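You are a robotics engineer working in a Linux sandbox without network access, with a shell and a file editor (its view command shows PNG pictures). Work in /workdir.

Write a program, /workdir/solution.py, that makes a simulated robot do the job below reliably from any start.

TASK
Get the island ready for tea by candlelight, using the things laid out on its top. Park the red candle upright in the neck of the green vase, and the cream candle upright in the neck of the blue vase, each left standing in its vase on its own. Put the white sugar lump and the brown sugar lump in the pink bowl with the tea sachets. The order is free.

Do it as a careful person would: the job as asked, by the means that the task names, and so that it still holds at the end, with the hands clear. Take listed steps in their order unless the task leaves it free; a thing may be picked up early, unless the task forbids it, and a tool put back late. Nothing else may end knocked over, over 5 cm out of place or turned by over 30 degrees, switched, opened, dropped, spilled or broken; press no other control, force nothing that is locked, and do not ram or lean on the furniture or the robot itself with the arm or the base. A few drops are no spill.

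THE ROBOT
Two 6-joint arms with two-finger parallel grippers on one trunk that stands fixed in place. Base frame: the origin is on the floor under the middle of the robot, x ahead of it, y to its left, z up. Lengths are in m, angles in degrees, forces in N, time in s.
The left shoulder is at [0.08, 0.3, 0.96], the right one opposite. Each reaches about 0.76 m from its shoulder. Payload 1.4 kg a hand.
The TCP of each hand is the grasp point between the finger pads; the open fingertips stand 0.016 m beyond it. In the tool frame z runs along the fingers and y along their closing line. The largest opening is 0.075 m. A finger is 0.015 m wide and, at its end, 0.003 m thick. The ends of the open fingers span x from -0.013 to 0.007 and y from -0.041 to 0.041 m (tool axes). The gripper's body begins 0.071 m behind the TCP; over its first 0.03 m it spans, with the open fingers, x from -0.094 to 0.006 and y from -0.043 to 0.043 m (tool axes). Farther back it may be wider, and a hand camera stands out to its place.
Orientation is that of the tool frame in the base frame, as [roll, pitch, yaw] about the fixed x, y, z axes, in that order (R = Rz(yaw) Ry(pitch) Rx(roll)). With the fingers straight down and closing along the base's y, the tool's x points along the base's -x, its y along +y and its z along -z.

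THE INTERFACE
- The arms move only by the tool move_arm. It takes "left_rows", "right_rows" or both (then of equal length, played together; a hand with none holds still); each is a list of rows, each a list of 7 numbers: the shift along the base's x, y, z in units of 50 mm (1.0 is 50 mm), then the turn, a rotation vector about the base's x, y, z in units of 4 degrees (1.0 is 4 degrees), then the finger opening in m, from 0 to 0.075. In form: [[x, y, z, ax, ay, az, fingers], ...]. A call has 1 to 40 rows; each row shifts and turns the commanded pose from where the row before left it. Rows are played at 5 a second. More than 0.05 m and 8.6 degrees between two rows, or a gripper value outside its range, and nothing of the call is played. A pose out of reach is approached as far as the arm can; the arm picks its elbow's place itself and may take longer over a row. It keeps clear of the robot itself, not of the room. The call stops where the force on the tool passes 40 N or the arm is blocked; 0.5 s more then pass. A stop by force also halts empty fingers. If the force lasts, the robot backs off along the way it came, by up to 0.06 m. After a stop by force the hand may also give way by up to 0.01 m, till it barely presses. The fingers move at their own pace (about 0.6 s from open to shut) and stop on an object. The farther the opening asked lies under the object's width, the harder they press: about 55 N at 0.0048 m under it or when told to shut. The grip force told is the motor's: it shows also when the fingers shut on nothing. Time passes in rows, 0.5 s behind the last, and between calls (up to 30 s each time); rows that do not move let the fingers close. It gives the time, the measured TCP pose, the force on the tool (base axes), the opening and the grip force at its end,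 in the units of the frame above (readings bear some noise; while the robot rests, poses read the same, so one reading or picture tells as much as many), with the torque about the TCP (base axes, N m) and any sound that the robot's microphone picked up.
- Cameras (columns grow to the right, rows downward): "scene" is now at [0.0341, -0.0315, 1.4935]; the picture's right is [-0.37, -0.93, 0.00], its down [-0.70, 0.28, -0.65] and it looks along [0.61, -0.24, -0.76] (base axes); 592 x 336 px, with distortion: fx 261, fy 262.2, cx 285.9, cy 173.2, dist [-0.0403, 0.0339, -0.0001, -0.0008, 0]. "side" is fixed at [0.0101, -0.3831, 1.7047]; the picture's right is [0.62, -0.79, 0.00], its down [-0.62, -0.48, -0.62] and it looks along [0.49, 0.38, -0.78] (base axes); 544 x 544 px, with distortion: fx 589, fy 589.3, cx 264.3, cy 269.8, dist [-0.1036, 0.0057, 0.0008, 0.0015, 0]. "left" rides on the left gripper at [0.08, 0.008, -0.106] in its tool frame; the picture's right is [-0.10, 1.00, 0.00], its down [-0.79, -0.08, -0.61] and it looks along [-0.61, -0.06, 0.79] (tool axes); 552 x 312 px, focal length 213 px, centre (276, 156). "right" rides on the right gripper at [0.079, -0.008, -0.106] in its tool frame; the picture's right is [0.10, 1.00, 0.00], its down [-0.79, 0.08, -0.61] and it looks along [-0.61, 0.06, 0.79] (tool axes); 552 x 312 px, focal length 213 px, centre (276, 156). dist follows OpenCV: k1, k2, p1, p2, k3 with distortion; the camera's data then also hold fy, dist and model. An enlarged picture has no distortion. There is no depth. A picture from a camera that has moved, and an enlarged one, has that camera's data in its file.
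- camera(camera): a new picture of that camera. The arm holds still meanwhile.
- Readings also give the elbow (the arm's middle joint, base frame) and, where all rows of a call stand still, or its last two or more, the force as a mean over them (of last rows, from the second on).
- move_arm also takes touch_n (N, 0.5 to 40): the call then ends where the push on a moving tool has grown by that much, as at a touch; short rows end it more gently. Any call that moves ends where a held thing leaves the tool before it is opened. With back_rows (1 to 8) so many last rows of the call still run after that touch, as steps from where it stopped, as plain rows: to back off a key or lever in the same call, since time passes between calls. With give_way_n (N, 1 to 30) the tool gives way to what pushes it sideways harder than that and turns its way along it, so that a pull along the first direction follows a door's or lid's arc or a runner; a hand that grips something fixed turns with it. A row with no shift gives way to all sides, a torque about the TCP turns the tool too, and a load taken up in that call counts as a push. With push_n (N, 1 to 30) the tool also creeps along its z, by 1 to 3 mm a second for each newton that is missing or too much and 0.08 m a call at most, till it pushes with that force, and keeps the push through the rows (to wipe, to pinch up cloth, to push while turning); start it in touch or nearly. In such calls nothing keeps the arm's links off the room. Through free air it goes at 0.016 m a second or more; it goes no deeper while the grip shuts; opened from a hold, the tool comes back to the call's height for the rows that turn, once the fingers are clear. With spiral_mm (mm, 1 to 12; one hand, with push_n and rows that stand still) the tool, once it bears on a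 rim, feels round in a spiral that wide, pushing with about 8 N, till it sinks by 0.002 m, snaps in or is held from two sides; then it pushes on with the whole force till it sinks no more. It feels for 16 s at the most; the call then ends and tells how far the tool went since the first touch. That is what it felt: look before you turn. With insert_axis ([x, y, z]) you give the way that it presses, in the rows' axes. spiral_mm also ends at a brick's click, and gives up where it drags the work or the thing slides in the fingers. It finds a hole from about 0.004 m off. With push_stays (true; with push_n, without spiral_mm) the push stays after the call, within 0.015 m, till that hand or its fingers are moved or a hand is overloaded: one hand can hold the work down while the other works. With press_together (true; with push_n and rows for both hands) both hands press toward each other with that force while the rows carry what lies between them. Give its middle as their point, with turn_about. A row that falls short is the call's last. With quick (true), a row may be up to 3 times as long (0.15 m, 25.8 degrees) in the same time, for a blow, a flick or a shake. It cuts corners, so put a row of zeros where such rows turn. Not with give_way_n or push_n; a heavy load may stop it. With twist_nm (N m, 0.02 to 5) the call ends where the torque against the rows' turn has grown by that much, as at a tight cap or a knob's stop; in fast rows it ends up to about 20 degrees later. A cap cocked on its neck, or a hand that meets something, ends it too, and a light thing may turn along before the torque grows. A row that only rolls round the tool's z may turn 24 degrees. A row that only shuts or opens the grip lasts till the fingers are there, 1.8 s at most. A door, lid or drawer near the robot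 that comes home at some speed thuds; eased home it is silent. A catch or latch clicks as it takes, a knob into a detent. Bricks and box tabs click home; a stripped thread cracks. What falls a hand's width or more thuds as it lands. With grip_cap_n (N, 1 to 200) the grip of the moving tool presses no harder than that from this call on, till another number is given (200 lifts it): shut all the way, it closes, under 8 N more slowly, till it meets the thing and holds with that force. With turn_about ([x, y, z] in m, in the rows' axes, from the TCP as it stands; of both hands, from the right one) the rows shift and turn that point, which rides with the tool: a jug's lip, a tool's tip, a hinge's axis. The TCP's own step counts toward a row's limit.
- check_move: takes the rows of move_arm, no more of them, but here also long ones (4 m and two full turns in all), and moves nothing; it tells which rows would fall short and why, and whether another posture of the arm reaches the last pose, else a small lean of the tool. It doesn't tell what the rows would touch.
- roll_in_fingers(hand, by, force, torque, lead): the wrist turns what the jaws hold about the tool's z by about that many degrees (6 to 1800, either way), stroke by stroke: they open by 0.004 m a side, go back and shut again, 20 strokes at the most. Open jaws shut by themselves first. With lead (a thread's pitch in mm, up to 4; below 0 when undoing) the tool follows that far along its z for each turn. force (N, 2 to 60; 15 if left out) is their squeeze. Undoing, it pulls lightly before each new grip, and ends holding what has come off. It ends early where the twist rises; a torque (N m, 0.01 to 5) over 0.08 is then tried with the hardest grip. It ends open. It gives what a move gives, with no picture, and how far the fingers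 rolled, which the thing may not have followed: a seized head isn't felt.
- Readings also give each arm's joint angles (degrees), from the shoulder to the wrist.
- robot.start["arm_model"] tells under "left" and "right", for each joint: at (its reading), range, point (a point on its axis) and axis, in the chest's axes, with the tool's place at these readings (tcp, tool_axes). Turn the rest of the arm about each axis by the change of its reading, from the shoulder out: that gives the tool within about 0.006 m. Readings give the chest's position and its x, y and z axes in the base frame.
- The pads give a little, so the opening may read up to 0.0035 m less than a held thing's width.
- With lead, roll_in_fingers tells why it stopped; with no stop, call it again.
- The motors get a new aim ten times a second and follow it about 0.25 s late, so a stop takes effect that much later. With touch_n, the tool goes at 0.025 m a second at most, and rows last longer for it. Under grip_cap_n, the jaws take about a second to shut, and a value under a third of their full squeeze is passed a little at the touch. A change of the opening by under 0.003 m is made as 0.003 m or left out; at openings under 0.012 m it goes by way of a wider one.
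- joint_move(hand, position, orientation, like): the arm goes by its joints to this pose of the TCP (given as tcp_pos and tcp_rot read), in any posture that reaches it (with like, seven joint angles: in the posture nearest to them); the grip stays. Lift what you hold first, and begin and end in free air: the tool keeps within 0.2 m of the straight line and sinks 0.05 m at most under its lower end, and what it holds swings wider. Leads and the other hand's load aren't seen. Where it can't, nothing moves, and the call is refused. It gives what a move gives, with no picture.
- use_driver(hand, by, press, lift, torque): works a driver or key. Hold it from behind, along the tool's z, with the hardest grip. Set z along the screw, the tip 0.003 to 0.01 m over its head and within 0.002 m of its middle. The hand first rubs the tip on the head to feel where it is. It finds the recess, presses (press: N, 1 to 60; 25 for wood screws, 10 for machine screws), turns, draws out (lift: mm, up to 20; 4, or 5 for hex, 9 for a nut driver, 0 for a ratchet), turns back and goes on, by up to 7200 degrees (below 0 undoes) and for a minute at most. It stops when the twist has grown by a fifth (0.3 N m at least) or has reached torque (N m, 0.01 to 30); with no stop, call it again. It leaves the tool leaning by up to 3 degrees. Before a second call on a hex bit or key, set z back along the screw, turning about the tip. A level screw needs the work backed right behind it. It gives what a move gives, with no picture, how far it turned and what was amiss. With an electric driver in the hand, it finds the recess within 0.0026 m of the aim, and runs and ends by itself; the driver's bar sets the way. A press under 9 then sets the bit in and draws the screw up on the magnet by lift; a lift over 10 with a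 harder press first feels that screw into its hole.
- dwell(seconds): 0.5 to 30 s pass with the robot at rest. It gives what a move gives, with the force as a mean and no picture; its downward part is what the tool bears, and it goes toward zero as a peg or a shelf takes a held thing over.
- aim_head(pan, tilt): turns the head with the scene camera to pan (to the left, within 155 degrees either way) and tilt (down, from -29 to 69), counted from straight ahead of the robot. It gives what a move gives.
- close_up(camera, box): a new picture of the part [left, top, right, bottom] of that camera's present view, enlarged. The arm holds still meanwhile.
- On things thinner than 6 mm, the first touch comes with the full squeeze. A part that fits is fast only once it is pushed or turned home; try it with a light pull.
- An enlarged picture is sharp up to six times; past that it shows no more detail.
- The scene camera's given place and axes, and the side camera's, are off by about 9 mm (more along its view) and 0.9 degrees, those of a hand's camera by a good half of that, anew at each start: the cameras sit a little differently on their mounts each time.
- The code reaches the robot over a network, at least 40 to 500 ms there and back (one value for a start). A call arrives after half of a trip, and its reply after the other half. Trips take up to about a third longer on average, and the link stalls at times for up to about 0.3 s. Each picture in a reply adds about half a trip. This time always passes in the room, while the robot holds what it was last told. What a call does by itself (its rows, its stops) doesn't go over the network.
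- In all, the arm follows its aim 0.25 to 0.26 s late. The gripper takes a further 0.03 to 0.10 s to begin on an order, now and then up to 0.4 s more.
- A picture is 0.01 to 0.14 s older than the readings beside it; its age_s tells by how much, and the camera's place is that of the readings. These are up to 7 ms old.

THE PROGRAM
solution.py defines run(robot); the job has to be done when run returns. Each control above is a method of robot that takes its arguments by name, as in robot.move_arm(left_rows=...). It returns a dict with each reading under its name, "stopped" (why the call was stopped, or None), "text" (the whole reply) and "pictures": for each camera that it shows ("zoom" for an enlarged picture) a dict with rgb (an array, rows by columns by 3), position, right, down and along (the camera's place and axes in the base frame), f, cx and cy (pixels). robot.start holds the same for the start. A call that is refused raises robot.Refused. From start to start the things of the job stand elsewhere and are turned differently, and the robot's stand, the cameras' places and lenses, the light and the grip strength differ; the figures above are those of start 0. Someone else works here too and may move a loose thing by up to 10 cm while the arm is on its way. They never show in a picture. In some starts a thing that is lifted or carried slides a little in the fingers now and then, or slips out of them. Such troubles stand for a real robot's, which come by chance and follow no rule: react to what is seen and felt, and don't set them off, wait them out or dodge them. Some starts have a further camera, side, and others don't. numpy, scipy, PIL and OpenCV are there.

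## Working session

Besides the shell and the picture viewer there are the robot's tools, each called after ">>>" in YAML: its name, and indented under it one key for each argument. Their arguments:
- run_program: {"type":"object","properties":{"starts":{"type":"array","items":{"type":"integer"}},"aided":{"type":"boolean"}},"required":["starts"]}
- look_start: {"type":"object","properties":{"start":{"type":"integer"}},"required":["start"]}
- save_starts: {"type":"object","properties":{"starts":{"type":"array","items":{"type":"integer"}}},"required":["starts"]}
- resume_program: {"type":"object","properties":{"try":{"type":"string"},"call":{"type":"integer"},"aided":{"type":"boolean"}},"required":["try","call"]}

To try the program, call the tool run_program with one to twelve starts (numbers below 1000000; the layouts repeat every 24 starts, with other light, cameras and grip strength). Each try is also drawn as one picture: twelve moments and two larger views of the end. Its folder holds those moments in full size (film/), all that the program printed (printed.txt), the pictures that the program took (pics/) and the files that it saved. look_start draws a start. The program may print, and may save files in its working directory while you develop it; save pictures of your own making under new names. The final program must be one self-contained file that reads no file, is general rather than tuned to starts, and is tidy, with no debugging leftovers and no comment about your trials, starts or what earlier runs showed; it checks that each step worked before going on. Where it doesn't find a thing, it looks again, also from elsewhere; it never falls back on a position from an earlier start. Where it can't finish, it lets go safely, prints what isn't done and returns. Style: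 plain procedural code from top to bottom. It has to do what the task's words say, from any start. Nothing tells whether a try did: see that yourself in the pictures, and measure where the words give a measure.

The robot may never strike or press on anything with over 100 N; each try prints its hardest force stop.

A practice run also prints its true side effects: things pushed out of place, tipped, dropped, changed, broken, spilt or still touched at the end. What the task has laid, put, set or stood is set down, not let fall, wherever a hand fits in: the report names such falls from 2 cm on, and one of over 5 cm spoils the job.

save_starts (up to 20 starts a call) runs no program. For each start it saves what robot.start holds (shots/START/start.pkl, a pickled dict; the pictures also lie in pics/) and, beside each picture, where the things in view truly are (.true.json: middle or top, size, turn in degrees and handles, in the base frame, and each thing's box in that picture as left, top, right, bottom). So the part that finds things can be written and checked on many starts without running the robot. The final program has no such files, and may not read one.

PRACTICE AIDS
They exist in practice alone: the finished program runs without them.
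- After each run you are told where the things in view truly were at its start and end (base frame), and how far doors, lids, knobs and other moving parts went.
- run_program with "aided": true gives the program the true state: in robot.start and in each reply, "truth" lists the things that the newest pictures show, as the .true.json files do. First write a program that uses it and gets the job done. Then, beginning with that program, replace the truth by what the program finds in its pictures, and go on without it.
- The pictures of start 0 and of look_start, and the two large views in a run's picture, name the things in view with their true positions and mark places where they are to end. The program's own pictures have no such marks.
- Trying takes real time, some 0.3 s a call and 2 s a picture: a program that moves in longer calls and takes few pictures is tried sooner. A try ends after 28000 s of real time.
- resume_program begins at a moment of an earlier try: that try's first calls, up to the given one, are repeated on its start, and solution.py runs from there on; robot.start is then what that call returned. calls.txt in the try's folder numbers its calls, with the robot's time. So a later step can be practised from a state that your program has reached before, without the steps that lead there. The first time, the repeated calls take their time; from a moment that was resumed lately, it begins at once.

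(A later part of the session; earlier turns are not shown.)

```bash
cd /workdir && sed -n 520,1060p main.py
```

```text
    """Points along the part of a thing's outline that is in the picture: where they are on the thing,
    their pixels and their outward normals; and the share of the outline that they stand for."""
    (p, R), (eye, axes) = thing_pose(w, name, x), camera_pose(w, view, x)
    pieces = [in_front(piece, (p + piece @ R.T - eye) @ axes[:, 2]) for piece in shape_of(w, name)]
    flats = [project(w, view, p + piece @ R.T, x).astype(np.float32) for piece in pieces]
    hulls = [cv2.convexHull(flat, returnPoints=False)[:, 0] for flat in flats]
    parts, shown = [], []
    for k, (piece, flat, first) in enumerate(zip(pieces, flats, hulls)):
        second, depth = np.roll(first, -1), (p + piece @ R.T - eye) @ axes[:, 2]
        lengths = np.linalg.norm(flat[second] - flat[first], axis=1) + 1e-6
        passed = np.r_[0, np.cumsum(lengths)]
        steps = np.linspace(0, passed[-1], int(np.clip(passed[-1] / 3, 40, 3000)), endpoint=False)
        edge = np.searchsorted(passed, steps, "right") - 1
        i, j, share = first[edge], second[edge], (steps - passed[edge]) / lengths[edge]
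        pixels = flat[i] + (flat[j] - flat[i]) * share[:, None]
        normals = (flat[j] - flat[i])[:, ::-1] * [1, -1] / lengths[edge, None]
        normals *= np.sign(((pixels - flat[first].mean(0)) * normals).sum(1))[:, None]
        shown.append((np.minimum(depth[i], depth[j]) > 0.02) & in_view(view, pixels))
        keep = np.flatnonzero(shown[-1])[::1 + shown[-1].sum() // 220]
        for m in range(len(pieces)):
            if m != k:
                keep = [n for n in keep if cv2.pointPolygonTest(flats[m][hulls[m]], pixels[n].tolist(), True) < -1]
        share = share * depth[i] / np.maximum(share * depth[i] + (1 - share) * depth[j], 1e-6)
        parts.append([a[keep] for a in (piece[i] + (piece[j] - piece[i]) * share[:, None], pixels, normals)])
    return *(np.concatenate(a) for a in zip(*parts)), np.concatenate(shown).mean()


def hidden(w, eye, P, things, arms):
    """Which of the points P are hidden from an eye by the named things or by the arms, given as {hand: joints}."""
    distance = np.linalg.norm(eye - P, axis=-1, keepdims=True)
    toward = (eye - P) / distance
    ray = P[..., None, :] + toward[..., None, :] * np.minimum(np.arange(0.008, 0.45, 0.011), distance)[..., None]
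    covered = np.zeros(toward.shape[:-1], bool)
    for name in things:
        covered |= (gap_to(w, name, ray) < 0.001).any(-1)
    for hand, q in arms.items():
        centres, radii = arm_balls(hand, q, w.width[hand])
        arm = chain(hand, q)
        centres, radii = np.vstack([centres, np.linspace(arm.root, arm.elbow, 5)]), np.r_[radii, [0.055] * 5]
        offset = centres - P[..., None, :]
        along = np.clip((offset * toward[..., None, :]).sum(-1), 0, distance)
        aside = np.linalg.norm(offset - along[..., None] * toward[..., None, :], axis=-1)
        covered |= (aside < 1.1 * radii + 0.003).any(-1)
    return covered


def visible_outline(w, view, name, x):
    """The part of the outline that nothing known is in front of, and its share of the whole."""
    local, pixels, normals, share = outline(w, view, name, x)
    keep = np.ones(len(local), bool)
    if kind(name) == "fingers":
        keep &= local[:, 2] > -0.011
    elif keep.any():
        p, R = thing_pose(w, name, x)
        others = [other for other in w.turned if other != name and (kind(name), kind(other)) != ("bowl", "lump")]
        arms = {hand: joints(w, hand, x) for hand in HANDS if hand != view.camera}
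        keep &= (likeness(sample(view.tones, pixels[:, None])[:, 0], "black") < 0.8) | (view.camera == "scene")
        keep[keep] = ~hidden(w, camera_pose(w, view, x)[0], p + local[keep] @ R.T, others, arms)
    return local[keep], pixels[keep], normals[keep], share * keep.sum() / max(len(keep), 1)


def blends_in(w, view, name):
    """Whether a pale thing may show by its edges alone: against the room's walls, or in the shade of a hand."""
    if colour_of(name) == "white":
        return view.camera != "scene"
    return colour_of(name) == "cream" and place_of(w, name)[2] > TABLE + 0.025


def edginess(view, pixels, normals, gap):
    step = sample(view.tones, pixels + gap * normals) - sample(view.tones, pixels - gap * normals)
    return ramp(np.linalg.norm(step * [1, 1, 0.35], axis=-1), 0.03, 0.09)


def best_shift(w, view, name, pixels, normals, reach):
    """The shift of an outline at which its inside looks most like the thing and its outside least, and how much so.
    The lit half of a pale thing can pass for the whole, so a long shift has to fit it much better."""
    like, pale = likeness(view.tones, colour_of(name)), blends_in(w, view, name)
    best, step = np.zeros(2), max(1.0, reach / 16)
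    for span, step in ((reach, step), (step, step / 3)):
        axis, gap = np.arange(-span, span + step / 2, step), max(2.5, step)
        shifts = best + np.stack(np.meshgrid(axis, axis), -1).reshape(-1, 2)
        moved = shifts[:, None] + pixels
        contrast = sample(like, moved - gap * normals) - sample(like, moved + gap * normals)
        if pale:
            contrast = (contrast + edginess(view, moved, normals, gap)) / 2
        scores = (contrast * in_view(view, moved)).mean(-1)
        best = shifts[np.argmax(scores - (0.15 if pale else 0.03) * (np.linalg.norm(shifts, axis=1) / reach) ** 2)]
    return best, scores.max()


def find_edges(w, view, name, pixels, normals, reach):
    """Seek the thing's edge along each normal: its offset, and its sharpness, which is 0 where there is none."""
    offsets = np.arange(-reach - 4, reach + 4.1, 0.5)
    track = pixels[:, None] + offsets[:, None] * normals[:, None]
    tones = sample(view.tones, track)
    total = np.cumsum(likeness(tones, colour_of(name)), 1)
    drop = np.clip((2 * total[:, 8:-8] - total[:, :-16] - total[:, 16:]) / 8, 0.45 * blends_in(w, view, name), 1)
    slope = np.linalg.norm((tones[:, 9:-7] - tones[:, 7:-9]) * [1, 1, 0.35], axis=-1)
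    own_finger = (likeness(tones[:, 16:], "black") > 0.6) & (kind(name) != "fingers")
    strength = drop ** 2 * slope * in_view(view, track[:, 8:-8]) * ~own_finger
    rows, peak = np.arange(len(pixels)), strength.argmax(1)
    near = np.clip(peak[:, None] + np.arange(-2, 3), 0, strength.shape[1] - 1)
    weights = strength[rows[:, None], near] ** 2 + 1e-12
    found = (drop[rows, peak] > 0.25) & (strength[rows, peak] > 0.003) & (slope[rows, peak] > 0.02)
    return (offsets[8:-8][near] * weights).sum(1) / weights.sum(1), slope[rows, peak] * found


def agreement(w, view, name, pixels, normals):
    """The share of an outline that has the thing's colour inside and not outside; a glaze mirrors near its edge."""
    if not len(pixels):
        return 0.0
    scale = pixels_per_mm(w, view, name)
    depths = 1.5 + scale * np.array([0.3, 1, 3, 6] if kind(name) in ("vase", "bowl") else [0.3, 1])
    inner = sample(view.tones, pixels[:, None] - depths[:, None] * normals[:, None])
    outer = sample(view.tones, (pixels + (2 + 0.8 * scale) * normals)[:, None])[:, 0]
    agrees = likeness(inner, colour_of(name)).max(1) - likeness(outer, colour_of(name)) > 0.3
    if blends_in(w, view, name):
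        agrees |= edginess(view, pixels[:, None], normals[:, None], 1.5)[:, 0] > 0.5
    return agrees.sum() / max((agrees | (likeness(outer, "black") < 0.6) | (kind(name) == "fingers")).sum(), 12)


def pixel_slopes(w, view, name, local, x):
    """Pixels of points on a thing, and their derivatives by the state."""
    states = x + 1e-5 * np.vstack([np.zeros(len(x)), np.eye(len(x))])
    p, R = thing_pose(w, name, states)
    pixels = project(w, view, p[:, None] + local @ inverse(R), states)
    return pixels[0], np.moveaxis(pixels[1:] - pixels[0], 0, -1) / 1e-5


def pixels_per_mm(w, view, name):
    return 0.001 * view.f / np.linalg.norm(place_of(w, name) - camera_pose(w, view)[0])


def fuse(w, x, marks):
    """One step of an iterated Kalman update from marks: (derivatives, misfits, their covariance)."""
    information, pull = np.zeros_like(w.cov), np.zeros_like(x)
    for slopes, misfit, noise in marks:
        weighted = np.linalg.solve(noise, slopes).T
        information += weighted @ slopes
        pull += weighted @ (misfit + slopes @ (x - w.x))
    cov = np.linalg.solve(np.eye(len(x)) + w.cov @ information, w.cov)
    return w.x + cov @ pull, (cov + cov.T) / 2


def match(w, view, names):
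    """Fit the named things to a picture.  Gives the new state, its covariance and, for each thing
    that should be in sight, the share of its outline that was found."""
    x, cov, marks, sights, quality, reach = w.x, w.cov, [], [], {}, 4.0
    for name in names:
        local, pixels, normals, share = visible_outline(w, view, name, x)
        if len(local) < (12 if share > 0.15 else 50):
            continue
        quality[name] = 0.0
        sights.append(pixel_slopes(w, view, name, local, x)[1])
        slopes = sights[-1].mean(0)
        doubt = np.sqrt(np.linalg.eigvalsh(slopes @ cov @ slopes.T).max())
        shift, score = best_shift(w, view, name, pixels, normals, min(3 * doubt + 3, 120))
        if score > 0.15:
            marks.append((slopes, shift + slopes @ (x - w.x), np.eye(2) * (1.5 + 0.1 * doubt) ** 2))
            x, cov = fuse(w, w.x, marks)
    for slopes in sights:
        reach = max(reach, 2 * np.sqrt(((slopes @ cov) * slopes).sum((1, 2)).max()))
    for reach in np.round(2 * np.geomspace(min(reach, 20), 3, 5)) / 2:
        marks = []
        for name in quality:
            local, pixels, normals, _ = visible_outline(w, view, name, x)
            if len(local) < 6:
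                continue
            quality[name] = agreement(w, view, name, pixels, normals)
            offsets, sharpness = find_edges(w, view, name, pixels, normals, reach)
            found = sharpness > 0
            if found.sum() >= 6:
                normals, offsets = normals[found], offsets[found]
                slopes = np.einsum("ni,nij->nj", normals, pixel_slopes(w, view, name, local[found], x)[1])
                error = np.hypot(0.5, 0.25 * pixels_per_mm(w, view, name))
                outlying = (1 + (offsets / max(1.5 * error, reach / 2.5)) ** 2) ** 2
                own = 4 * (error ** 2 + (0.05 / sharpness[found]) ** 2) * outlying
                marks.append((slopes, offsets, np.diag(own) + error ** 2 * (1 + 0.5 * normals @ normals.T)))
        x, cov = fuse(w, x, marks)
    return x, cov, quality


def observe(w, view, names, least=0.45):
    """Learn from the things that a picture shows as expected.  Gives those with their fit, and the missing ones."""
    names, missing = [name for name in names if name in w.turned or kind(name) == "fingers"], []
    while True:
        x, cov, quality = match(w, view, names)
        worst = min(quality, key=quality.get, default=None)
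        if worst is None or quality[worst] >= least:
            w.x, w.cov = x, cov
            return quality, missing
        names.remove(worst)
        if visible_outline(w, view, worst, w.x)[3] > 0.45:
            missing.append(worst)


# ---------------------------------------------------------------- keeping clear

def minimise(w, cost, low, high, count=300, rounds=8, first=()):
    """An evolutionary search for the numbers between low and high that cost least: gives them and their cost."""
    low, high = np.array(low, float), np.array(high, float)
    trials = np.vstack([*first, w.random.uniform(low, high, (4 * count, len(low)))])
    costs = cost(trials)
    for step in np.geomspace(0.1, 0.01, rounds):
        best = np.argsort(costs)[:count // 15]
        parents = trials[w.random.choice(best, count)]
        steps = step * w.random.choice([0.3, 1], (count, 1)) * (high - low) * w.random.normal(size=parents.shape)
        children = np.clip(parents + steps, low, high)
        trials, costs = np.vstack([trials[best], children]), np.r_[costs[best], cost(children)]
    return trials[costs.argmin()], costs.min()


def shortfall(have, need):
    """A cost that is 0 where there is all that is needed, and 1 where there is nothing."""
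    return (np.maximum(need - have, 0) / need) ** 2


def strain(w, hand, q):
    """The cost of being near a joint's limit or the end of the arm's reach."""
    read, bend = q - joint_error(w, hand), q[..., 2] - ELBOW_BEND
    spare_reach = (1 - np.cos(np.maximum(bend, 0)) + np.minimum(bend, 0)) * UPPER_ARM * FOREARM / (UPPER_ARM + FOREARM)
    spare_turn = np.minimum(read - LOWEST, HIGHEST - read).min(-1)
    return np.maximum(shortfall(spare_turn, 8 * DEG), shortfall(spare_reach, 0.01))


def things_gap(w, P, skip=()):
    """Distance from points to the robot's trunk and the things that stand about."""
    gap = np.hypot(P[..., 0], P[..., 1]) - 0.13
    for name in w.turned:
        if name not in skip and w.holder[name] is None:
            gap = np.minimum(gap, gap_to(w, name, P))
    return gap


def arm_gap(w, hand, P, q=None):
    """Distance from points to an arm, as it stands or at joint angles q."""
    arm = chain(hand, joints(w, hand) if q is None else q)
    palm = arm.p + arm.R @ [-0.04, 0, -0.075]
    bones = [(arm.root, arm.elbow, 0.08), (arm.elbow, arm.wrist, 0.07), (arm.wrist, arm.knuckle, 0.08),
             (arm.knuckle, palm, 0.07), (palm, arm.p, 0.05), (palm, arm.p + arm.R @ LENS[hand], 0.04)]
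    return np.min([segment_gap(P, a, b) - radius for a, b, radius in bones], 0)


def load_balls(name, p, R):
    balls = LOAD_BALLS[kind(name)]
    return p[..., None, :] + balls[:, :3] @ inverse(R), balls[:, 3]


def clearance(w, hand, q):
    """How far an arm at joint angles q, with what it holds, stays from the table, the things and the other arm.
    While a vase or the bowl is unaccounted for, it could stand anywhere on the table."""
    centres, radii = arm_balls(hand, q, w.width[hand])
    load = load_of(w, hand)
    if load:
        arm = chain(hand, q)
        more = load_balls(load, *compose((arm.p, arm.R), own_pose(w, load)))
        centres, radii = np.concatenate([centres, more[0]], -2), np.r_[radii, more[1]]
    gap = np.minimum(things_gap(w, centres), np.minimum(centres[..., 2] - TABLE, arm_gap(w, OTHER[hand], centres)))
    if any(name not in w.turned for name in GOALS.values()):
        gap = np.minimum(gap, column_gap(0.4 - centres[..., 0], centres[..., 2] - TABLE - VASE_RIM))
    return (gap - radii).min(-1)


def route(w, hand, goal, margin):
    """A smooth path of joint angles that keeps a margin where its ends allow, and a load low over the table."""
    start, load = joints(w, hand), load_of(w, hand)
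    ends, strained = clearance(w, hand, np.array([start, goal])), strain(w, hand, np.array([start, goal])).max()
    span = min(1.0, 0.25 + abs(goal - start).max())

    def paths(bends, count):
        t = (1 - np.cos(np.linspace(0, np.pi, count)[:, None])) / 2
        return start + t * (goal - start) + np.sin(np.pi * t * [1, 2, 3]) / [1, 2, 4] @ bends.reshape(-1, 3, 6)

    def lack(q):
        steps = np.linalg.norm(np.diff(q, axis=1, prepend=q[:, :1]) * [0.5, 0.45, 0.4, 0.25, 0.2, 0.1], axis=-1)
        gone = np.cumsum(steps, 1)
        need = np.minimum(margin, np.minimum(ends[0] + 0.2 * gone, ends[1] + 0.2 * (gone[:, -1:] - gone)))
        return (need - clearance(w, hand, q)) / np.maximum(need, 0.01), steps

    def cost(bends):
        q = paths(bends, 30)
        short, steps = lack(q)
        short = np.maximum(short, 0) ** 2 + np.maximum(strain(w, hand, q) - strained, 0)
        toll = 0.3 + 10 * short
        if load:
            arm = chain(hand, q)
            at = arm.p + arm.R @ own_pose(w, load)[0]
            toll += 2.5 * (at[..., 2] - TABLE) + 0.7 * shortfall(room_at(w, at), 0.07)
        return 3 * short.max(1) + (toll * steps).sum(1) + 2 * steps.max(1)

    best = np.zeros(18)
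    if not load and lack(paths(best, 60))[0].max() < 0.05:
        return paths(best, 60)[0]
    for count, width in ((90, 0.4), (150, 0.8), (300, 0.8)):
        best = minimise(w, cost, [-width * span] * 18, [width * span] * 18, count, 10, [best])[0]
        q = paths(best, 90)
        if lack(q)[0].max() < 0.45 and strain(w, hand, q).max() < max(1, strained + 0.1):
            return q[0]
    raise Setback(f"the {hand} arm finds no free way")


# ---------------------------------------------------------------- moving

def play(w, hand, aims):
    """Lead the arm's aim through some joint readings and let it come to rest; tells why it was stopped, if it was."""
    aims = np.vstack([w.aim[hand], aims, aims[-1], aims[-1]])
    arm = chain(hand, aims)
    turns = Rotation.from_matrix(arm.R[1:] @ inverse(arm.R[:-1])).as_rotvec()
    rows = np.c_[np.diff(arm.p, axis=0) / 0.05, turns / (4 * DEG), np.full(len(turns), w.grip[hand])]
    for part in np.array_split(np.arange(len(rows)), (len(rows) + 39) // 40):
        reply = w.robot.move_arm(**{hand + "_rows": rows[part].tolist()})
        take_readings(w, reply)
        w.aim[hand] = w.read[hand] if reply["stopped"] else aims[part[-1] + 1]
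        load = load_of(w, hand)
        if load and w.width[hand] < 0.006:
            lose(w, load)
            raise Setback(f"the {load} has slipped out of the fingers")
        if reply["stopped"]:
            break
    return reply["stopped"]


def follow(w, hand, path, pace, lead=0.0):
    """Move along a path of true joint angles that begins where the arm is, starting and ending gently.
    The soft joints trail their aim, which is to end with the given lead on them."""
    leads = np.linspace(w.aim[hand] - w.read[hand], lead + np.zeros(6), len(path))
    path = path - joint_error(w, hand) + leads
    path[1:] = np.clip(path[1:], LOWEST, HIGHEST)
    arm = chain(hand, path)
    turned = angle_between(arm.R[1:], arm.R[:-1])
    effort = np.max([np.linalg.norm(np.diff(arm.p, axis=0), axis=1) / 0.035, turned / (7 * DEG),
                     abs(np.diff(path, axis=0)).max(1) / (6 * DEG)], 0)
    effort = np.r_[0, np.cumsum(effort + 1e-9)]
    t = np.linspace(0, 1, int(1.5 * effort[-1] / pace) + 2)[1:]
    aims = np.stack([np.interp(t * t * (3 - 2 * t) * effort[-1], effort, joint) for joint in path.T], -1)
    stopped = play(w, hand, aims)
    if stopped:
        raise Setback(f"the {hand} arm was {stopped}")


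def travel(w, hand, goal, margin=0.04):
    """Go to some joint angles through free air.  There the joints trail their aim only a little,
    so a longer lead means that the robot has cut its aim short, which is then counted anew."""
    w.trail = []
    if abs(goal - joints(w, hand)).max() > 1.5 * DEG:
        follow(w, hand, route(w, hand, goal, margin), 0.6 if load_of(w, hand) else 1.0)
        if abs(w.aim[hand] - w.read[hand]).max() > 2 * DEG:
            w.aim[hand] = w.read[hand]


def park(w, hand):
    if abs(PARKED[hand] - joints(w, hand)).max() > 10 * DEG and not load_of(w, hand):
        travel(w, hand, PARKED[hand])


def kept_lead(w, hand):
    """The lead of the aim on the joints, cut down where it has built up against something that the tool touches."""
    aimed, read = chain(hand, w.aim[hand]), chain(hand, w.read[hand])
    excess = max(np.linalg.norm(aimed.p - read.p) / 0.035, angle_between(aimed.R, read.R) / (5 * DEG), 1)
    return (w.aim[hand] - w.read[hand]) / excess


def glide(w, hand, p, R):
    """Move the tool slowly along a straight line to a true pose."""
    (now_p, now_R), t = tool_pose(w, hand), np.linspace(0, 1, 12)[:, None]
    path = solve(hand, now_p + t * (p - now_p), spin(t * Rotation.from_matrix(R @ now_R.T).as_rotvec()) @ now_R)
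    if strain(w, hand, path[-1]) > 2.5:
        raise Setback(f"the {hand} arm cannot reach that far")
    pace = 0.2 if np.linalg.norm(p - now_p) < 0.04 else 0.35
    follow(w, hand, path, pace, kept_lead(w, hand))


def set_fingers(w, hand, width):
    """Open or shut the fingers.  A stop by force may halt them on their way; then they are told again."""
    w.grip[hand] = width
    for _ in range(3):
        if not play(w, hand, np.tile(w.aim[hand], (3, 1))):
            return


def viewpoint(w, hand, spot, distance, wish, aim=(0, -0.35, 1)):
    """Joint angles at which a hand's camera has a free view of a spot; wish(q, eye) is a further cost."""
    def cost(q):
        arm = chain(hand, q)
        eye = arm.p + arm.R @ LENS[hand]
        sight = apply(inverse(arm.R @ LENS_AXES[hand]), spot - eye)
        way = spot + np.linspace(0.2, 1, 12)[:, None] * (eye - spot)[:, None]
        blocked = shortfall(np.minimum(things_gap(w, way), arm_gap(w, OTHER[hand], way) + 0.02).min(1), 0.015)
        off_aim, off_range = 1 - unit(sight) @ unit(np.array(aim)), np.log(np.linalg.norm(sight, axis=1) / distance)
        return (10 * off_aim + 0.5 * off_range ** 2 + 8 * shortfall(clearance(w, hand, q), 0.07)
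                + strain(w, hand, q) + 0.1 * blocked + wish(q, eye))

    q = minimise(w, cost, LOWEST, HIGHEST, rounds=12)[0]
    if clearance(w, hand, q) < 0.04:
        raise Setback(f"the {hand} hand finds no place to look from")
    return q


# ---------------------------------------------------------------- finding things

MIDDLE = {"vase": 0.07, "bowl": 0.06, "candle": 0.01, "lump": 0.007}
SILHOUETTE = {"vase": 0.0095, "bowl": 0.015, "candle": 0.0033, "lump": 0.00035}
BOWL_GRID = np.stack(np.meshgrid(*[np.linspace(-0.11, 0.11, 221)] * 2, [SACHET_TOP], indexing="ij"), -1)[:, :, 0]
LOOKALIKE_TURNS = {"vase": [0], "bowl": [0], "candle": [0, np.pi], "lump": [0, 30 * DEG, 60 * DEG]}


def candidates(w, view, name):
    """Blobs that have a thing's colour and about its size, the likeliest first: their place and yaw."""
    mask = (likeness(view.tones, colour_of(name)) > 0.5) & ~silhouettes(w, view)
    _, labels, stats, middles = cv2.connectedComponentsWithStats(mask.astype(np.uint8))
    height, (eye, axes) = TABLE + MIDDLE[kind(name)], camera_pose(w, view)
    spots = unproject(w, view, middles, height)
    pixel_areas = ((spots - eye) @ axes[:, 2]) ** 3 / np.linalg.norm(spots - eye, axis=1) / view.f ** 2
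    misfits = abs(np.log(stats[:, cv2.CC_STAT_AREA] * pixel_areas / SILHOUETTE[kind(name)]))
    likely = (misfits < 1.2) & (spots[:, 0] > 0.25) & (np.hypot(spots[:, 0], spots[:, 1]) < 1.15)
    if kind(name) in THICKNESS:
        likely &= (room_at(w, spots) > 0) & (things_gap(w, spots) > -0.002)
    blobs = []
    misfits += 4 * np.linalg.norm(spots - w.last_seen.get(name, work_middle(w)), axis=1)
    for k in sorted(np.flatnonzero(likely[1:]) + 1, key=lambda k: misfits[k]):
        patch = unproject(w, view, np.argwhere(labels == k)[:, ::-1], height)[:, :2]
        longest = np.linalg.svd(patch - patch.mean(0), full_matrices=False)[2][0]
        blobs.append((spots[k], np.arctan2(longest[1], longest[0])))
    return blobs


def find_in(w, view, name):
    """Take a close look at each candidate in a picture, till the thing's outline fits one of them."""
    for spot, yaw in candidates(w, view, name)[:4]:
        believe_on_table(w, name, spot, yaw, 0.2, 20 * DEG if kind(name) == "lump" else 5 * DEG)
        slopes = pixel_slopes(w, view, name, np.zeros((1, 3)), w.x)[1][0]
        doubt = (4 if kind(name) == "lump" else 15) * pixels_per_mm(w, view, name)
        w.x, w.cov = fuse(w, w.x, [(slopes, np.zeros(2), doubt ** 2 * np.eye(2))])
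        close, fits = take_picture(w, view.camera, points_of(w, name), 12), []
        for extra in LOOKALIKE_TURNS[kind(name)]:
            w.turned[name] = turn(2, yaw + extra)
            x, cov, quality = match(w, close, [name])
            fits.append((quality.get(name, 0), x, cov, w.turned[name]))
        best = max(fits, key=lambda fit: fit[0])
        if best[0] > 0.68:
            w.x, w.cov, w.turned[name] = best[1:]
            return True
        forget(w, name)
    return False


def square(middle, half):
    return np.array([(middle[0] + dx, middle[1] + dy, TABLE + dz)
                     for dx in (-half, half) for dy in (-half, half) for dz in (0, 0.05)])


def search_pictures(w, name):
    """Pictures in which a lost thing may show: from the head first, then from the hands."""
    if name in w.last_seen:
        yield take_picture(w, "scene", square(w.last_seen[name], 0.13))
    for hand in HANDS:
        park(w, hand)
    yield take_picture(w, "scene")
    middle = w.last_seen.get(name, work_middle(w))
    tiles = [np.array([x, y, TABLE]) for x in (0.44, 0.68) for y in np.arange(-0.6, 0.61, 0.24)]
    tiles.sort(key=lambda tile: np.linalg.norm(tile - middle))
    for tile in tiles:
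        if w.room is None or room_at(w, square(tile, 0.08)).max() > 0:
            yield take_picture(w, "scene", square(tile, 0.13))
    for tile in tiles[:5]:
        hand = "left" if tile[1] > 0 else "right"
        if not load_of(w, hand):
            overhead = viewpoint(w, hand, tile, 0.35, lambda q, eye: 0.5 * np.linalg.norm((eye - tile)[:, :2], axis=1))
            travel(w, hand, overhead)
            yield look(w, hand)
            park(w, hand)


def along_sight(P, eye, height):
    return P + (P - eye) * (height - P[..., 2:]) / (P - eye)[..., 2:]


def bowl_contents(w, camera):
    """The tones seen through the bowl's mouth, laid out on the grid over the sachets, and the camera's place."""
    view, middle = look(w, camera, points_of(w, "pink bowl")), place_of(w, "pink bowl")
    eye, arms = camera_pose(w, view)[0], {hand: joints(w, hand) for hand in HANDS if hand != camera}
    mouth = along_sight(middle + BOWL_GRID, eye, TABLE + BOWL_RIM)
    pixels = project(w, view, mouth)
    free = (np.linalg.norm((mouth - middle)[..., :2], axis=-1) < BOWL_RADIUS - 0.003) & in_view(view, pixels)
    free[free] = ~hidden(w, eye, mouth[free], [], arms)
    return np.where(free[..., None], sample(view.tones, pixels), np.nan), eye


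def patch_in_bowl(w, name, camera, allowed, width):
    """Take a patch of a lump's colour in the allowed part of the bowl for that lump, if it is so many mm wide."""
    tones, eye = bowl_contents(w, camera)
    mask = ((likeness(tones, colour_of(name)) > 0.5) & allowed).astype(np.uint8)
    mask = cv2.morphologyEx(mask, cv2.MORPH_OPEN, np.ones((width, width)))
    _, labels, stats, _ = cv2.connectedComponentsWithStats(mask)
    areas = stats[1:, cv2.CC_STAT_AREA]
    if areas.max(initial=0) >= 30:
        spot = place_of(w, "pink bowl") + BOWL_GRID[labels == 1 + areas.argmax()].mean(0)
        believe(w, name, along_sight(spot, eye, spot[2] + RESTING["lump"]), np.eye(3), [0.005] * 3 + [0] * 3)
    return name in w.turned


def find_in_bowl(w, name):
    """Whether a lump has appeared in the bowl.  Behind the near wall, only a hand's camera can see it."""
    was_there = ~(likeness(w.bowl_before, colour_of(name)) < 0.3)
    if patch_in_bowl(w, name, "scene", cv2.dilate(was_there.astype(np.uint8), np.ones((5, 5))) == 0, 3):
        return True
    middle = place_of(w, "pink bowl") + SACHET_TOP * UP
    hand = min(HANDS, key=lambda hand: np.linalg.norm(middle - shoulder(hand)) + 10 * bool(load_of(w, hand)))
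    travel(w, hand, viewpoint(w, hand, middle, 0.28, lambda q, eye: 3 * (1 - unit(eye - middle)[:, 2])), 0.06)
    return patch_in_bowl(w, name, hand, np.linalg.norm(BOWL_GRID[..., :2], axis=-1) < 0.068, 6)


def find_in_vase(w, name):
    """Whether a candle stands upright on the floor of its vase."""
    neck = place_of(w, GOALS[name]) + NECK * UP
    for lean in [np.zeros(3), *(7 * DEG * heading(np.arange(4) * np.pi / 2))]:
        R = spin(lean) @ turn(1, -np.pi / 2)
        believe(w, name, neck + 0.007 * np.cross(lean, UP) / (7 * DEG) + (VASE_FLOOR - CANDLE_FOOT - NECK) * UP, R,
                [0.004, 0.004, 0.003, 3 * DEG, 3 * DEG, 0])
        view = take_picture(w, "scene", np.vstack([points_of(w, name), points_of(w, GOALS[name])]), 12)
        if name in observe(w, view, [GOALS[name], name], 0.55)[0]:
            p, R = thing_pose(w, name)
            in_mouth = sample(view.tones, project(w, view, p + np.array([[0.055], [0.06]]) * R[:, 0]))
            upright = R[2, 0] > np.cos(15 * DEG) and np.linalg.norm(p - neck) < 0.018
            if upright and likeness(in_mouth, colour_of(name)).max() > 0.5:
                return True
    forget(w, name)
    return False


def find_at_goal(w, name):
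    if GOALS.get(name) in w.turned and (find_in_bowl if kind(name) == "lump" else find_in_vase)(w, name):
        w.placed.add(name)
    return name in w.placed


def find(w, name):
    """Seek a thing all over the table, and at its goal if it has been near there."""
    w.sought.add(name)
    goal = GOALS.get(name)
    if name in w.last_seen and goal in w.turned and np.linalg.norm((w.last_seen[name] - place_of(w, goal))[:2]) < 0.15:
```

```bash
cd /workdir && sed -n 1060,1612p main.py
```

```text
    if name in w.last_seen and goal in w.turned and np.linalg.norm((w.last_seen[name] - place_of(w, goal))[:2]) < 0.15:
        for hand in HANDS:
            park(w, hand)
        if find_at_goal(w, name):
            return
    found = any(find_in(w, view, name) for view in search_pictures(w, name))
    if found and name == "pink bowl" and w.bowl_before is None:
        w.bowl_before = bowl_contents(w, "scene")[0]


def look(w, camera, points=None):
    """Take a picture and learn from all that it shows.  The view tells what was seen and what was missed."""
    view = take_picture(w, camera, points)
    names = [name for name in THINGS if kind(name) != "lump" or not (w.holder.get(name) or name in w.placed)]
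    view.seen, view.missed = observe(w, view, names)
    return view


def survey(w):
    """Take the hands away, turn the head to the things, map the table and find them all."""
    for hand in HANDS:
        p, R = tool_pose(w, hand)
        glide(w, hand, p + max(0, TABLE + 0.11 - p[2]) * UP, R)
        park(w, hand)
    aim_head(w, 0, 45)
    for name in THINGS[:2]:
        find(w, name)
    middle = work_middle(w)
    aim_head(w, np.arctan2(middle[1], middle[0]) / DEG, 45)
    for name in THINGS[:3]:
        if name not in w.turned:
            find(w, name)
    map_table(w)
    for name in THINGS[3:]:
        find(w, name)
    w.sought.clear()


def calibrate(w, hand):
    """Fit a hand's camera to its fingertips, then the arm's joints to views of the things from several postures."""
    spots = np.array([(x, y, TABLE) for x in np.arange(0.35, 0.7, 0.02) for y in np.arange(-0.6, 0.6, 0.02)])
    free = np.minimum(np.minimum(room_at(w, spots), things_gap(w, spots)), 0.1)
    spot = spots[np.argmax(free - 0.1 * np.linalg.norm(spots - shoulder(hand), axis=1))]
    travel(w, hand, viewpoint(w, hand, spot, 0.24, lambda q, eye: 0.1 * q[:, 5] ** 2, aim=(0, -0.08, 1)), 0.06)
    for width in (0.035, 0.055):
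        set_fingers(w, hand, width)
        observe(w, take_picture(w, hand, points_of(w, hand + " fingers"), 20), [hand + " fingers"])
    set_fingers(w, hand, OPEN)
    for wrist in ((0, 0), (25, 65), (-25, 0), (0, -65)):
        def wish(q, eye):
            return 0.4 * ((q[:, 4:] - np.array(wrist) * DEG * SIDE[hand]) ** 2).sum(1)
        travel(w, hand, viewpoint(w, hand, work_middle(w) + 0.03 * UP, 0.33, wish), 0.06)
        look(w, hand)
    park(w, hand)


def review(w):
    """Check with the head that the things are where they were, and give up those that are not.
    A candle that has been shifted along itself still fits most of its outline."""
    def amiss(name, view):
        lies = kind(name) == "candle" and name not in w.placed
        return name in view.missed or lies and view.seen.get(name, 1) < 0.75

    loose = [name for name in w.turned if w.holder[name] is None]
    view = look(w, "scene", np.vstack([points_of(w, name) for name in loose]) if loose else None)
    gone = [name for name in loose if amiss(name, view) and amiss(name, look(w, "scene", points_of(w, name)))]
    for name in gone:
        if name in w.turned:
            lose(w, name)
    if gone:
        raise Setback("the " + " and the ".join(gone) + " moved")


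# ---------------------------------------------------------------- planning
# A grip is the tool's pose in the frame of the thing that it holds.  Costs are 0 where there is room
# all round and about 1 at a touch or at a joint's limit.

AFFORDABLE = 0.6
RELEASE = 0.025
ROCKING = 0.016  # how far a tilted lump rocks sideways as it lands, in m a radian
SWINGS = [(sign * angle * DEG, 0) for angle in (8, 16, 28, 40, 52, 64, 76) for sign in (-1, 1)]
SLIDES = [(0, shift) for shift in (-0.075, -0.05, -0.025, 0.025, 0.05, 0.075)]
MOST_PICKS, MOST_DELIVERIES = 12, 4
NEAR_WICK = 0.068
HOVER = VASE_RIM + 0.025


def off_square(angle):
    return (angle + np.pi / 4) % (np.pi / 2) - np.pi / 4


def between_fingers(R, v):
    """A vector without its part along the closing line of a tool that is turned as R."""
    return v - R[..., 1] * (R[..., 1] * v).sum(-1, keepdims=True)


def grips_of(name, sides, tilts, rolls, shifts):
    """Grips on a thing that lies on the table: from its sides, tilted, rolled and shifted along its x axis."""
    side, tilt, roll, shift = (a.ravel() for a in np.meshgrid(sides, tilts, rolls, shifts, indexing="ij"))
    R = turn(2, side * DEG) @ turn(0, roll * DEG) @ turn(1, (180 - tilt) * DEG)
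    p = shift[:, None] * heading(0) - R @ PADS
    lowest = (R[:, 2] @ np.array([(-0.005, 0, 0.016), (0.006, 0, 0.016)]).T).min(1)
    p[:, 2] = 0.002 - RESTING[kind(name)] - lowest + np.minimum(0.021 * abs(R[:, 2, 1]), 0.0045)
    p = between_fingers(R, p)
    cost = 0.1 * (tilt / 45) ** 2 + 0.15 * (roll / 8) ** 2 + off_square(side * DEG) ** 2
    return SimpleNamespace(pose=(p, R), side=side, tilt=tilt, shift=shift, cost=cost)


def any_grips(name):
    if kind(name) == "lump":
        return grips_of(name, np.arange(0, 360, 15), np.arange(-30, 53, 4), [-8, 0, 8], [0])
    shifts = np.linspace(-NEAR_WICK, NEAR_WICK, 7)
    grips = grips_of(name, [0, 180], np.arange(-30, 51, 5), np.arange(-24, 25, 6), shifts)
    grips.cost += 3 * abs(grips.shift)
    return grips


def one_of(grips, k):
    return grips.pose[0][k], grips.pose[1][k]


def squared(grip):
    """A grip as it is once the pads have turned the thing to face them."""
    p, R = reverse(grip)
    R = R @ turn(2, off_square(np.arctan2(R[1, 1], R[1, 0])))
    return reverse((p * [1, 0, 1], frame(R[:, 2] * [1, 0, 1], R[:, 0])))


def spread(w, name):
    """How wide the fingers open around a thing: less where it lies close to another."""
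    centres, radii = load_balls(name, *thing_pose(w, name))
    return THICKNESS[kind(name)] + np.clip((things_gap(w, centres, [name]) - radii).min() - 0.002, 0.008, 0.024)


def steep(cost):
    return cost + 4 * np.maximum(cost - 0.4, 0)


def pose_cost(w, hand, pose, width, skip):
    """The cost of a tool pose.  Nudging a thing that is still to be moved never rules a pose out."""
    q = solve(hand, *pose)
    cost = np.array(strain(w, hand, q))
    near, loose = cost < 1, GOALS.keys() - w.placed
    centres, radii = arm_balls(hand, q[near], width)
    finger = np.arange(len(radii)) < 2 * len(FINGER)
    gap = np.minimum(things_gap(w, centres, {*skip, *loose}), np.where(finger, 1, centres[..., 2] - TABLE))
    loose_gap = things_gap(w, centres, {*skip, *w.placed, *GOALS.values()})
    bump, nudge = shortfall(np.array([gap, loose_gap]) - radii, np.where(finger, 0.013, 0.025)).max(-1)
    cost += 1.0 * ~near + 0.02 * (q[..., 4:] ** 2).sum(-1)
    cost[near] = np.maximum(cost[near] + bump, 0.7 * np.tanh(nudge / 1.2))
    return cost


def above(pose, height):
    p, R = pose
    return p + height * unit(between_fingers(R, UP) - R[..., 2]), R


def reach_cost(w, hand, name, tool):
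    """The cost of coming down to a tool pose at which a thing is taken from the table or set on it."""
    width = spread(w, name)
    return np.max([pose_cost(w, hand, above(tool, height), width, [name]) for height in (0, 0.03, 0.06)], 0)


def candle_pose(w, vase, way, height):
    """A candle's pose with its foot at some height in a vase.  The way in is a bearing, a lean that
    is taken back on the way down, and the height at which it is let go."""
    bearing, lean, last = np.moveaxis(way, -1, 0)
    height = np.maximum(height, last)
    R = turn(2, bearing) @ turn(1, -np.pi / 2 - lean * ramp(height, 0.06, VASE_RIM))
    pivot = np.maximum(height, NECK)
    return place_of(w, vase) + pivot[..., None] * UP - (CANDLE_FOOT + pivot - height)[..., None] * R[..., 0], R


def leaving(pose):
    p, R = pose
    return p - 0.055 * R[..., 2] + 0.02 * UP, R


def bearing_to(w, hand, name):
    toward = place_of(w, name) - shoulder(hand)
    return np.arctan2(toward[1], toward[0])


def plan_vase(w, hand, name, grip):
    """The best way into the vase for a candle in some grip, and its cost."""
    vase, bearing = GOALS[name], bearing_to(w, hand, GOALS[name])

    def cost(way):
        tools = [compose(candle_pose(w, vase, way, height), grip) for height in (HOVER, 0.13, 0.07, 0)]
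        costs = [pose_cost(w, hand, tool, 0.02, [name]) for tool in tools]
        costs += [pose_cost(w, hand, tool, OPEN, [name]) for tool in (tools[-1], leaving(tools[-1]))]
        return np.max(costs, 0) + 0.05 * (way[:, 0] - bearing) ** 2 + 4 * way[:, 1] ** 2 + 25 * (way[:, 2] - VASE_FLOOR)

    return minimise(w, cost, [bearing - 1, 0, VASE_FLOOR], [bearing + 1, 13 * DEG, VASE_FLOOR + 0.012], 45, 4)


def bowl_pose(w, way, held_at, back=0.0):
    """The tool's pose that has a lump over a spot in the bowl, or some way back from there."""
    bearing, pitch, roll = np.moveaxis(way[..., 3:], -1, 0)
    R = turn(2, bearing) @ turn(1, np.pi / 2 + pitch) @ turn(2, roll)
    return place_of(w, "pink bowl") + way[..., :3] - R @ held_at + back * unit(UP - 0.4 * heading(bearing)), R


def plan_bowl(w, hand, held_at):
    """The best way to set a lump down in the bowl, and what the arm's poses cost.
    The two lumps are to lie side by side on the sachets, as near to the middle as the arm reaches."""
    bearing, low = bearing_to(w, hand, "pink bowl"), SACHET_TOP + 0.012
    lumps = [other for other in w.placed if kind(other) == "lump"]
    aside = heading(bearing + np.pi / 2)[:2]

    def arm_cost(way):
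        poses = [bowl_pose(w, way, held_at, back) for back in (0, 0.025, 0.05)]
        return np.max([pose_cost(w, hand, pose, RELEASE, lumps) for pose in poses], 0)

    def cost(way):
        rests = way[:, :2] + ROCKING * way[:, 5:] * aside
        total = (steep(arm_cost(way)) + (np.linalg.norm(rests, axis=1) / 0.032) ** 2
                 + 0.5 * ((way[:, 2] - low) / 0.016) ** 4 + 0.4 * way[:, 5] ** 2)
        if not lumps:
            return total + shortfall(rests @ aside, 0.014)
        apart = way[:, :2] + (place_of(w, "pink bowl") - place_of(w, lumps[0]))[:2]
        return total + shortfall(np.linalg.norm(apart, axis=1) - 0.016, 0.01)

    way = minimise(w, cost, [-0.048, -0.048, low, bearing - 0.6, 0, -0.8],
                   [0.048, 0.048, low + 0.016, bearing + 0.6, 1.2, 0.8], 300, 20)[0]
    return way, arm_cost(way[None])[0]


def final_grips(w, name):
    """For each hand that can bring a thing to its goal, the grips for that and what they cost."""
    found = {}
    for hand in HANDS:
        if kind(name) == "lump":
            grips = any_grips(name)
            way, goal_cost = plan_bowl(w, hand, PADS)
            good = np.full(len(grips.cost), goal_cost < 1.2 * AFFORDABLE)
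            grips.cost += 0.5 * goal_cost + 0.2 * off_square(grips.tilt * DEG + way[4]) ** 2
        else:
            tilts = np.arange(-10, 26, 5)
            level = grips_of(name, [0], tilts, [0], [NEAR_WICK])
            grips = grips_of(name, [0], tilts, [-8, 0, 8], [NEAR_WICK])
            goal_costs = [plan_vase(w, hand, name, one_of(level, k))[1] for k in range(len(tilts))]
            good = np.interp(grips.tilt, tilts, goal_costs) < AFFORDABLE
            grips.cost += np.interp(grips.tilt, tilts, goal_costs)
        if good.any():
            found[hand] = SimpleNamespace(pose=one_of(grips, good), cost=grips.cost[good])
    return found


def lying(name, spot):
    """The pose of a thing on the table at a spot: x, y and yaw."""
    return np.concatenate([spot[..., :2], 0 * spot[..., :1] + TABLE + RESTING[kind(name)]], -1), turn(2, spot[..., 2])


def plan_spot(w, hand, name, holds, finals):
    """The best spot to lay a thing down for one of the final grips, and its cost.
    The hand has to reach it in each of the grips that it holds the thing in meanwhile."""
    def cost_by(spot, measure):
        p, R = lying(name, spot)
        centres, radii = load_balls(name, p, R)
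        free = np.minimum(room_at(w, centres) - 0.02, things_gap(w, centres, [name])) - radii
        onward = np.full(len(spot), 10.0)
        for other, grips in finals.items():
            best = np.argsort(grips.cost)[:4]
            tools = compose((p[:, None], R[:, None]), one_of(grips, best))
            onward = np.minimum(onward, (measure(other, tools) + grips.cost[best]).min(1))
        laying = np.max([measure(hand, compose((p, R), grip)) for grip in holds], 0)
        return 1.5 * shortfall(free.min(1), 0.045) + laying + onward

    low, high = [0.25, -0.7, -1.5 * np.pi], [0.75, 0.7, 1.5 * np.pi]
    spots = w.random.uniform(low, high, (20000, 3))
    spots = spots[room_at(w, spots) > 0.03]
    rough = cost_by(spots, lambda which, tool: strain(w, which, solve(which, *tool)))
    return minimise(w, lambda spot: cost_by(spot, lambda which, tool: reach_cost(w, which, name, tool)),
                    low, high, 75, 6, [spots[np.argsort(rough)[:300]]])


def plan_pick(w, name):
    """The ways to take a thing, for its goal or else for a better spot: their cost, hand and grip."""
    finals, pose, plans = final_grips(w, name), thing_pose(w, name), []
    for hand, grips in finals.items():
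        reach = reach_cost(w, hand, name, compose(pose, grips.pose))
        k = np.argmin(steep(reach) + grips.cost)
        if reach[k] < 1.3 * AFFORDABLE:
            plans.append((steep(reach[k]) + grips.cost[k], hand, one_of(grips, k)))
    if finals and not any(plan[0] < AFFORDABLE for plan in plans):
        grips = any_grips(name)
        for hand in HANDS:
            reach = reach_cost(w, hand, name, compose(pose, grips.pose))
            halves = grips.side < 180, grips.side >= 180
            for k in {np.argmin(steep(reach) + grips.cost + 100 * half) for half in halves}:
                if reach[k] < 1.3 * AFFORDABLE:
                    onward = plan_spot(w, hand, name, [squared(one_of(grips, k))], finals)[1]
                    plans.append((steep(reach[k]) + grips.cost[k] + onward + 0.4, hand, one_of(grips, k)))
    return plans


# ---------------------------------------------------------------- handling

def settle(w, hand, target, tolerance, lever=0.03, tries=5):
    """Bring the tool to the pose that target() gives, making up for the give and the friction of the joints.
    Gives how far off it stays, a turn counted by the given lever."""
    def miss():
        (p, R), (now_p, now_R) = target(), tool_pose(w, hand)
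        return np.linalg.norm(p - now_p) + lever * angle_between(R, now_R)

    w.trail.append((hand, *tool_pose(w, hand)))
    for _ in range(tries):
        if miss() < tolerance:
            break
        glide(w, hand, *target())
    return miss()


def close_in(w, hand, target, tolerance, lever=0.03):
    """Settle at a pose that the next step depends on."""
    if settle(w, hand, target, tolerance, lever) > 0.01:
        raise Setback(f"the {hand} hand does not get to its place")


def back_out(w):
    """Take a hand back along the way by which it has closed in on something."""
    while w.trail:
        glide(w, *w.trail.pop())


def held_grip(w, name):
    return reverse(own_pose(w, name))


def check_load(w, hand, name, watchers, changes):
    """See how a candle lies in the fingers, beginning from each of some changes: a swing and a slide."""
    views = [take_picture(w, camera, points_of(w, name), 25) for camera in (hand, *watchers)]
    (p, R), x, cov, fits = own_pose(w, name), w.x, w.cov, []
    for swing, slide in [(0, 0)] + changes:
        w.x, w.cov = x.copy(), cov.copy()
        believe(w, name, PADS + turn(1, swing) @ (p + slide * R[:, 0] - PADS), turn(1, swing) @ R, [0.0005] * 6, hand)
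        loosen_load(w, name)
        for view in views:
            observe(w, view, [name])
        fit = sum(agreement(w, view, name, *visible_outline(w, view, name, w.x)[1:3]) for view in views)
        fits.append((fit - 0.5 * abs(swing) - 0.15 * bool(slide), w.x, w.cov, w.turned[name]))
    w.x, w.cov, w.turned[name] = max(fits, key=lambda fit: fit[0])[1:]


def let_go(w, hand, name, width, retreat):
    """Release a thing and draw back.  Where the thing has come to rest is then still to be seen."""
    w.trail = [(hand, *retreat)]
    lose(w, name)
    w.sought.clear()
    set_fingers(w, hand, width)
    back_out(w)


def lifted(w, hand):
    """A pose over the tool's present one that keeps the hand and its load clear of the things around."""
    p, R = tool_pose(w, hand)
    places = p + 0.055 * UP + np.vstack([np.zeros(3), 0.02 * heading(np.arange(8) * np.pi / 4)])
    q = solve(hand, places, R)
    return places[np.argmin(shortfall(clearance(w, hand, q), 0.03) + strain(w, hand, q))], R


def pick(w, hand, name, grip):
    """Take a thing from the table.  A rolled grip has one finger low, so the fingers open less for it."""
    def target(height):
        return lambda: above(compose(thing_pose(w, name), grip), height)

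    w.picks[name] += 1
    width = min(spread(w, name), 0.0115 / max(abs(grip[1][2, 1]), 0.1))
    set_fingers(w, hand, width)
    travel(w, hand, solve(hand, *target(0.06)()))
    review(w)
    look(w, hand)
    for height in (0.025, 0.01, 0):
        points = np.vstack([points_of(w, name), points_of(w, hand + " fingers")])
        if not any(name in observe(w, take_picture(w, camera, points), [name])[0] for camera in (hand, "scene")):
            lose(w, name)
            raise Setback(f"the {name} is not where it was")
        if reach_cost(w, hand, name, target(0)()) > 1.7 * AFFORDABLE:
            raise Setback(f"the {name} needs another grip")
        close_in(w, hand, target(height), 0.004 if height > 0.02 else 0.002)
    set_fingers(w, hand, 0.0)
    if abs(w.width[hand] - THICKNESS[kind(name)]) > 0.006:
        set_fingers(w, hand, width)
        lose(w, name)
        raise Setback(f"the fingers missed the {name}")
    p = compose(reverse(tool_pose(w, hand)), thing_pose(w, name))[0] * [1, 0, 1]
    believe(w, name, p, inverse(squared(grip)[1]), [0.002, 0.0005, 0.002, DEG, 2 * DEG, DEG], hand)
    w.trail, w.deliveries = [(hand, *lifted(w, hand))], 0
    back_out(w)
    if kind(name) == "candle":
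        check_load(w, hand, name, ["scene"], SLIDES)


def flat_grip(w, name):
    """The grip in which a held thing comes to lie flat: the table swings back a candle that has swung far."""
    p, R = held_grip(w, name)
    tilt = np.arctan2(-R[2, 0], -R[2, 2])
    flat = R @ turn(1, tilt - np.clip(tilt, -30 * DEG, 45 * DEG))
    return p + (R - flat) @ PADS, flat


def raised(name, grip, height):
    """A grip on a lying thing, raised by a height, or by more where the hand would meet the table."""
    p, R = grip
    lowest = RESTING[kind(name)] + p[2] + (HAND_CORNERS @ R[2]).min()
    return p + max(height, 0.001 - lowest) * UP, R


def set_down(w, hand, name):
    """Lay a held thing on the table, where it can be taken anew for its goal."""
    holds = [raised(name, grip(w, name), 0) for grip in (held_grip, flat_grip)]
    spot = plan_spot(w, hand, name, holds, final_grips(w, name) if GOALS[name] in w.turned else {})[0]

    def target(height, grip=flat_grip):
        return lambda: compose(lying(name, spot), raised(name, grip(w, name), height))

    travel(w, hand, solve(hand, *target(0.045, held_grip)()))
    review(w)
    if kind(name) == "candle":
        check_load(w, hand, name, ["scene"], SWINGS)
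    look(w, hand)
    settle(w, hand, target(0.01), 0.003, 0.1)
    look(w, "scene", points_of(w, name))
    settle(w, hand, target(-0.001), 0.003, tries=2)
    let_go(w, hand, name, spread(w, name), above(tool_pose(w, hand), 0.06))
    believe_on_table(w, name, spot, spot[2], 0.006, 4 * DEG)
    if name not in look(w, hand, points_of(w, name)).seen:
        lose(w, name)


def put_in_bowl(w, hand, name, way):
    def target(back):
        return lambda: bowl_pose(w, way, own_pose(w, name)[0], back)

    travel(w, hand, solve(hand, *target(0.05)()), 0.03)
    review(w)
    for back, tolerance in ((0.018, 0.004), (0, 0.0025)):
        if "pink bowl" not in look(w, hand).seen | look(w, "scene", points_of(w, "pink bowl")).seen:
            lose(w, "pink bowl")
            raise Setback("the pink bowl is not where it was")
        close_in(w, hand, target(back), tolerance)
    let_go(w, hand, name, RELEASE, target(0.05)())


def stand_in_vase(w, hand, name, way):
    """Lower a candle into its vase, step by step under the eyes of the head and of the other hand."""
    vase, watcher = GOALS[name], OTHER[hand]

    def target(height):
        return lambda: compose(candle_pose(w, vase, way, height), held_grip(w, name))

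    def watch():
        points = np.vstack([points_of(w, name), points_of(w, vase)])
        seen = look(w, watcher, points).seen | look(w, "scene", points).seen
        if vase not in seen:
            lose(w, vase)
            raise Setback(f"the {vase} is not where it was")
        if name not in seen and points_of(w, name)[:, 2].min() > TABLE + VASE_RIM:
            raise Setback(f"the {name} cannot be seen over its vase")

    def from_the_side(q, eye):
        across = unit((eye - mouth) * [1, 1, 0]) @ unit((w.head.at - mouth) * [1, 1, 0])
        lowered = arm_gap(w, hand, chain(watcher, q).p, solve(hand, *target(0)()))
        return 0.5 * across ** 2 + 0.5 * unit(eye - mouth)[:, 2] ** 2 + 4 * shortfall(lowered, 0.12)

    travel(w, hand, solve(hand, *target(HOVER)()))
    review(w)
    mouth = place_of(w, vase) + (VASE_RIM + 0.02) * UP
    travel(w, watcher, viewpoint(w, watcher, mouth, 0.3, from_the_side, (0, -0.25, 1)), 0.06)
    look(w, watcher)
    check_load(w, hand, name, [watcher, "scene"], SWINGS)
    way, cost = plan_vase(w, hand, name, held_grip(w, name))
    if cost > 1.4 * AFFORDABLE:
        raise Setback(f"the {name} has slid in the fingers")
    for height in (VASE_RIM + 0.012, 0.135, 0.09, 0.03, 0):
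        watch()
        close_in(w, hand, target(height), 0.004, 0.17)
    let_go(w, hand, name, OPEN, leaving(tool_pose(w, hand)))


def deliver(w, hand, name):
    """Bring a held thing to its goal, or else lay it down."""
    w.deliveries += 1
    if GOALS[name] in w.turned and w.deliveries <= MOST_DELIVERIES:
        if kind(name) == "lump":
            way, cost = plan_bowl(w, hand, own_pose(w, name)[0])
        else:
            way, cost = plan_vase(w, hand, name, held_grip(w, name))
        if cost < 1.4 * AFFORDABLE:
            return (put_in_bowl if kind(name) == "lump" else stand_in_vase)(w, hand, name, way)
    set_down(w, hand, name)


def fetch(w):
    """Pick up the thing that is easiest to bring nearer to its goal, lumps first; tells whether there was one."""
    review(w)
    plans = []
    for name, goal in GOALS.items():
        if name in w.turned and goal in w.turned and name not in w.placed and w.picks[name] < MOST_PICKS:
            later = 0.5 * (kind(name) == "candle")
            plans += [(cost + later, hand, name, grip) for cost, hand, grip in plan_pick(w, name)]
        if any(plan[0] < 0.5 for plan in plans):
            break
    if plans:
        _, hand, name, grip = min(plans, key=lambda plan: plan[0])
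        park(w, OTHER[hand])
        pick(w, hand, name, grip)
    return bool(plans)


def advance(w):
    """Take the next step of the job; tells whether there was one."""
    for name in THINGS:
        if name not in w.turned and name not in w.sought:
            persist(w, 3, find, name)
    for hand in HANDS:
        if load_of(w, hand):
            deliver(w, hand, load_of(w, hand))
            return True
    return fetch(w)


def clear_hand(w, hand):
    """Lay down what a hand still holds and take it away."""
    if load_of(w, hand):
        set_down(w, hand, load_of(w, hand))
    park(w, hand)


def persist(w, most, step, *details):
    """Repeat a step while it meets with a setback or tells that there is more to do, but not for ever."""
    for _ in range(most):
        try:
            back_out(w)
            if not step(w, *details):
                return
        except (Setback, w.robot.Refused) as setback:
            print("setback:", setback)


def run(robot):
    w = new_world(robot)
    persist(w, 4, survey)
    for hand in HANDS:
        persist(w, 3, calibrate, hand)
    persist(w, 60, advance)
    for hand in HANDS:
        persist(w, 5, clear_hand, hand)
    for name, goal in GOALS.items():
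        if name not in w.placed:
            print(f"not done: the {name} has not been seen in the {goal}")
```

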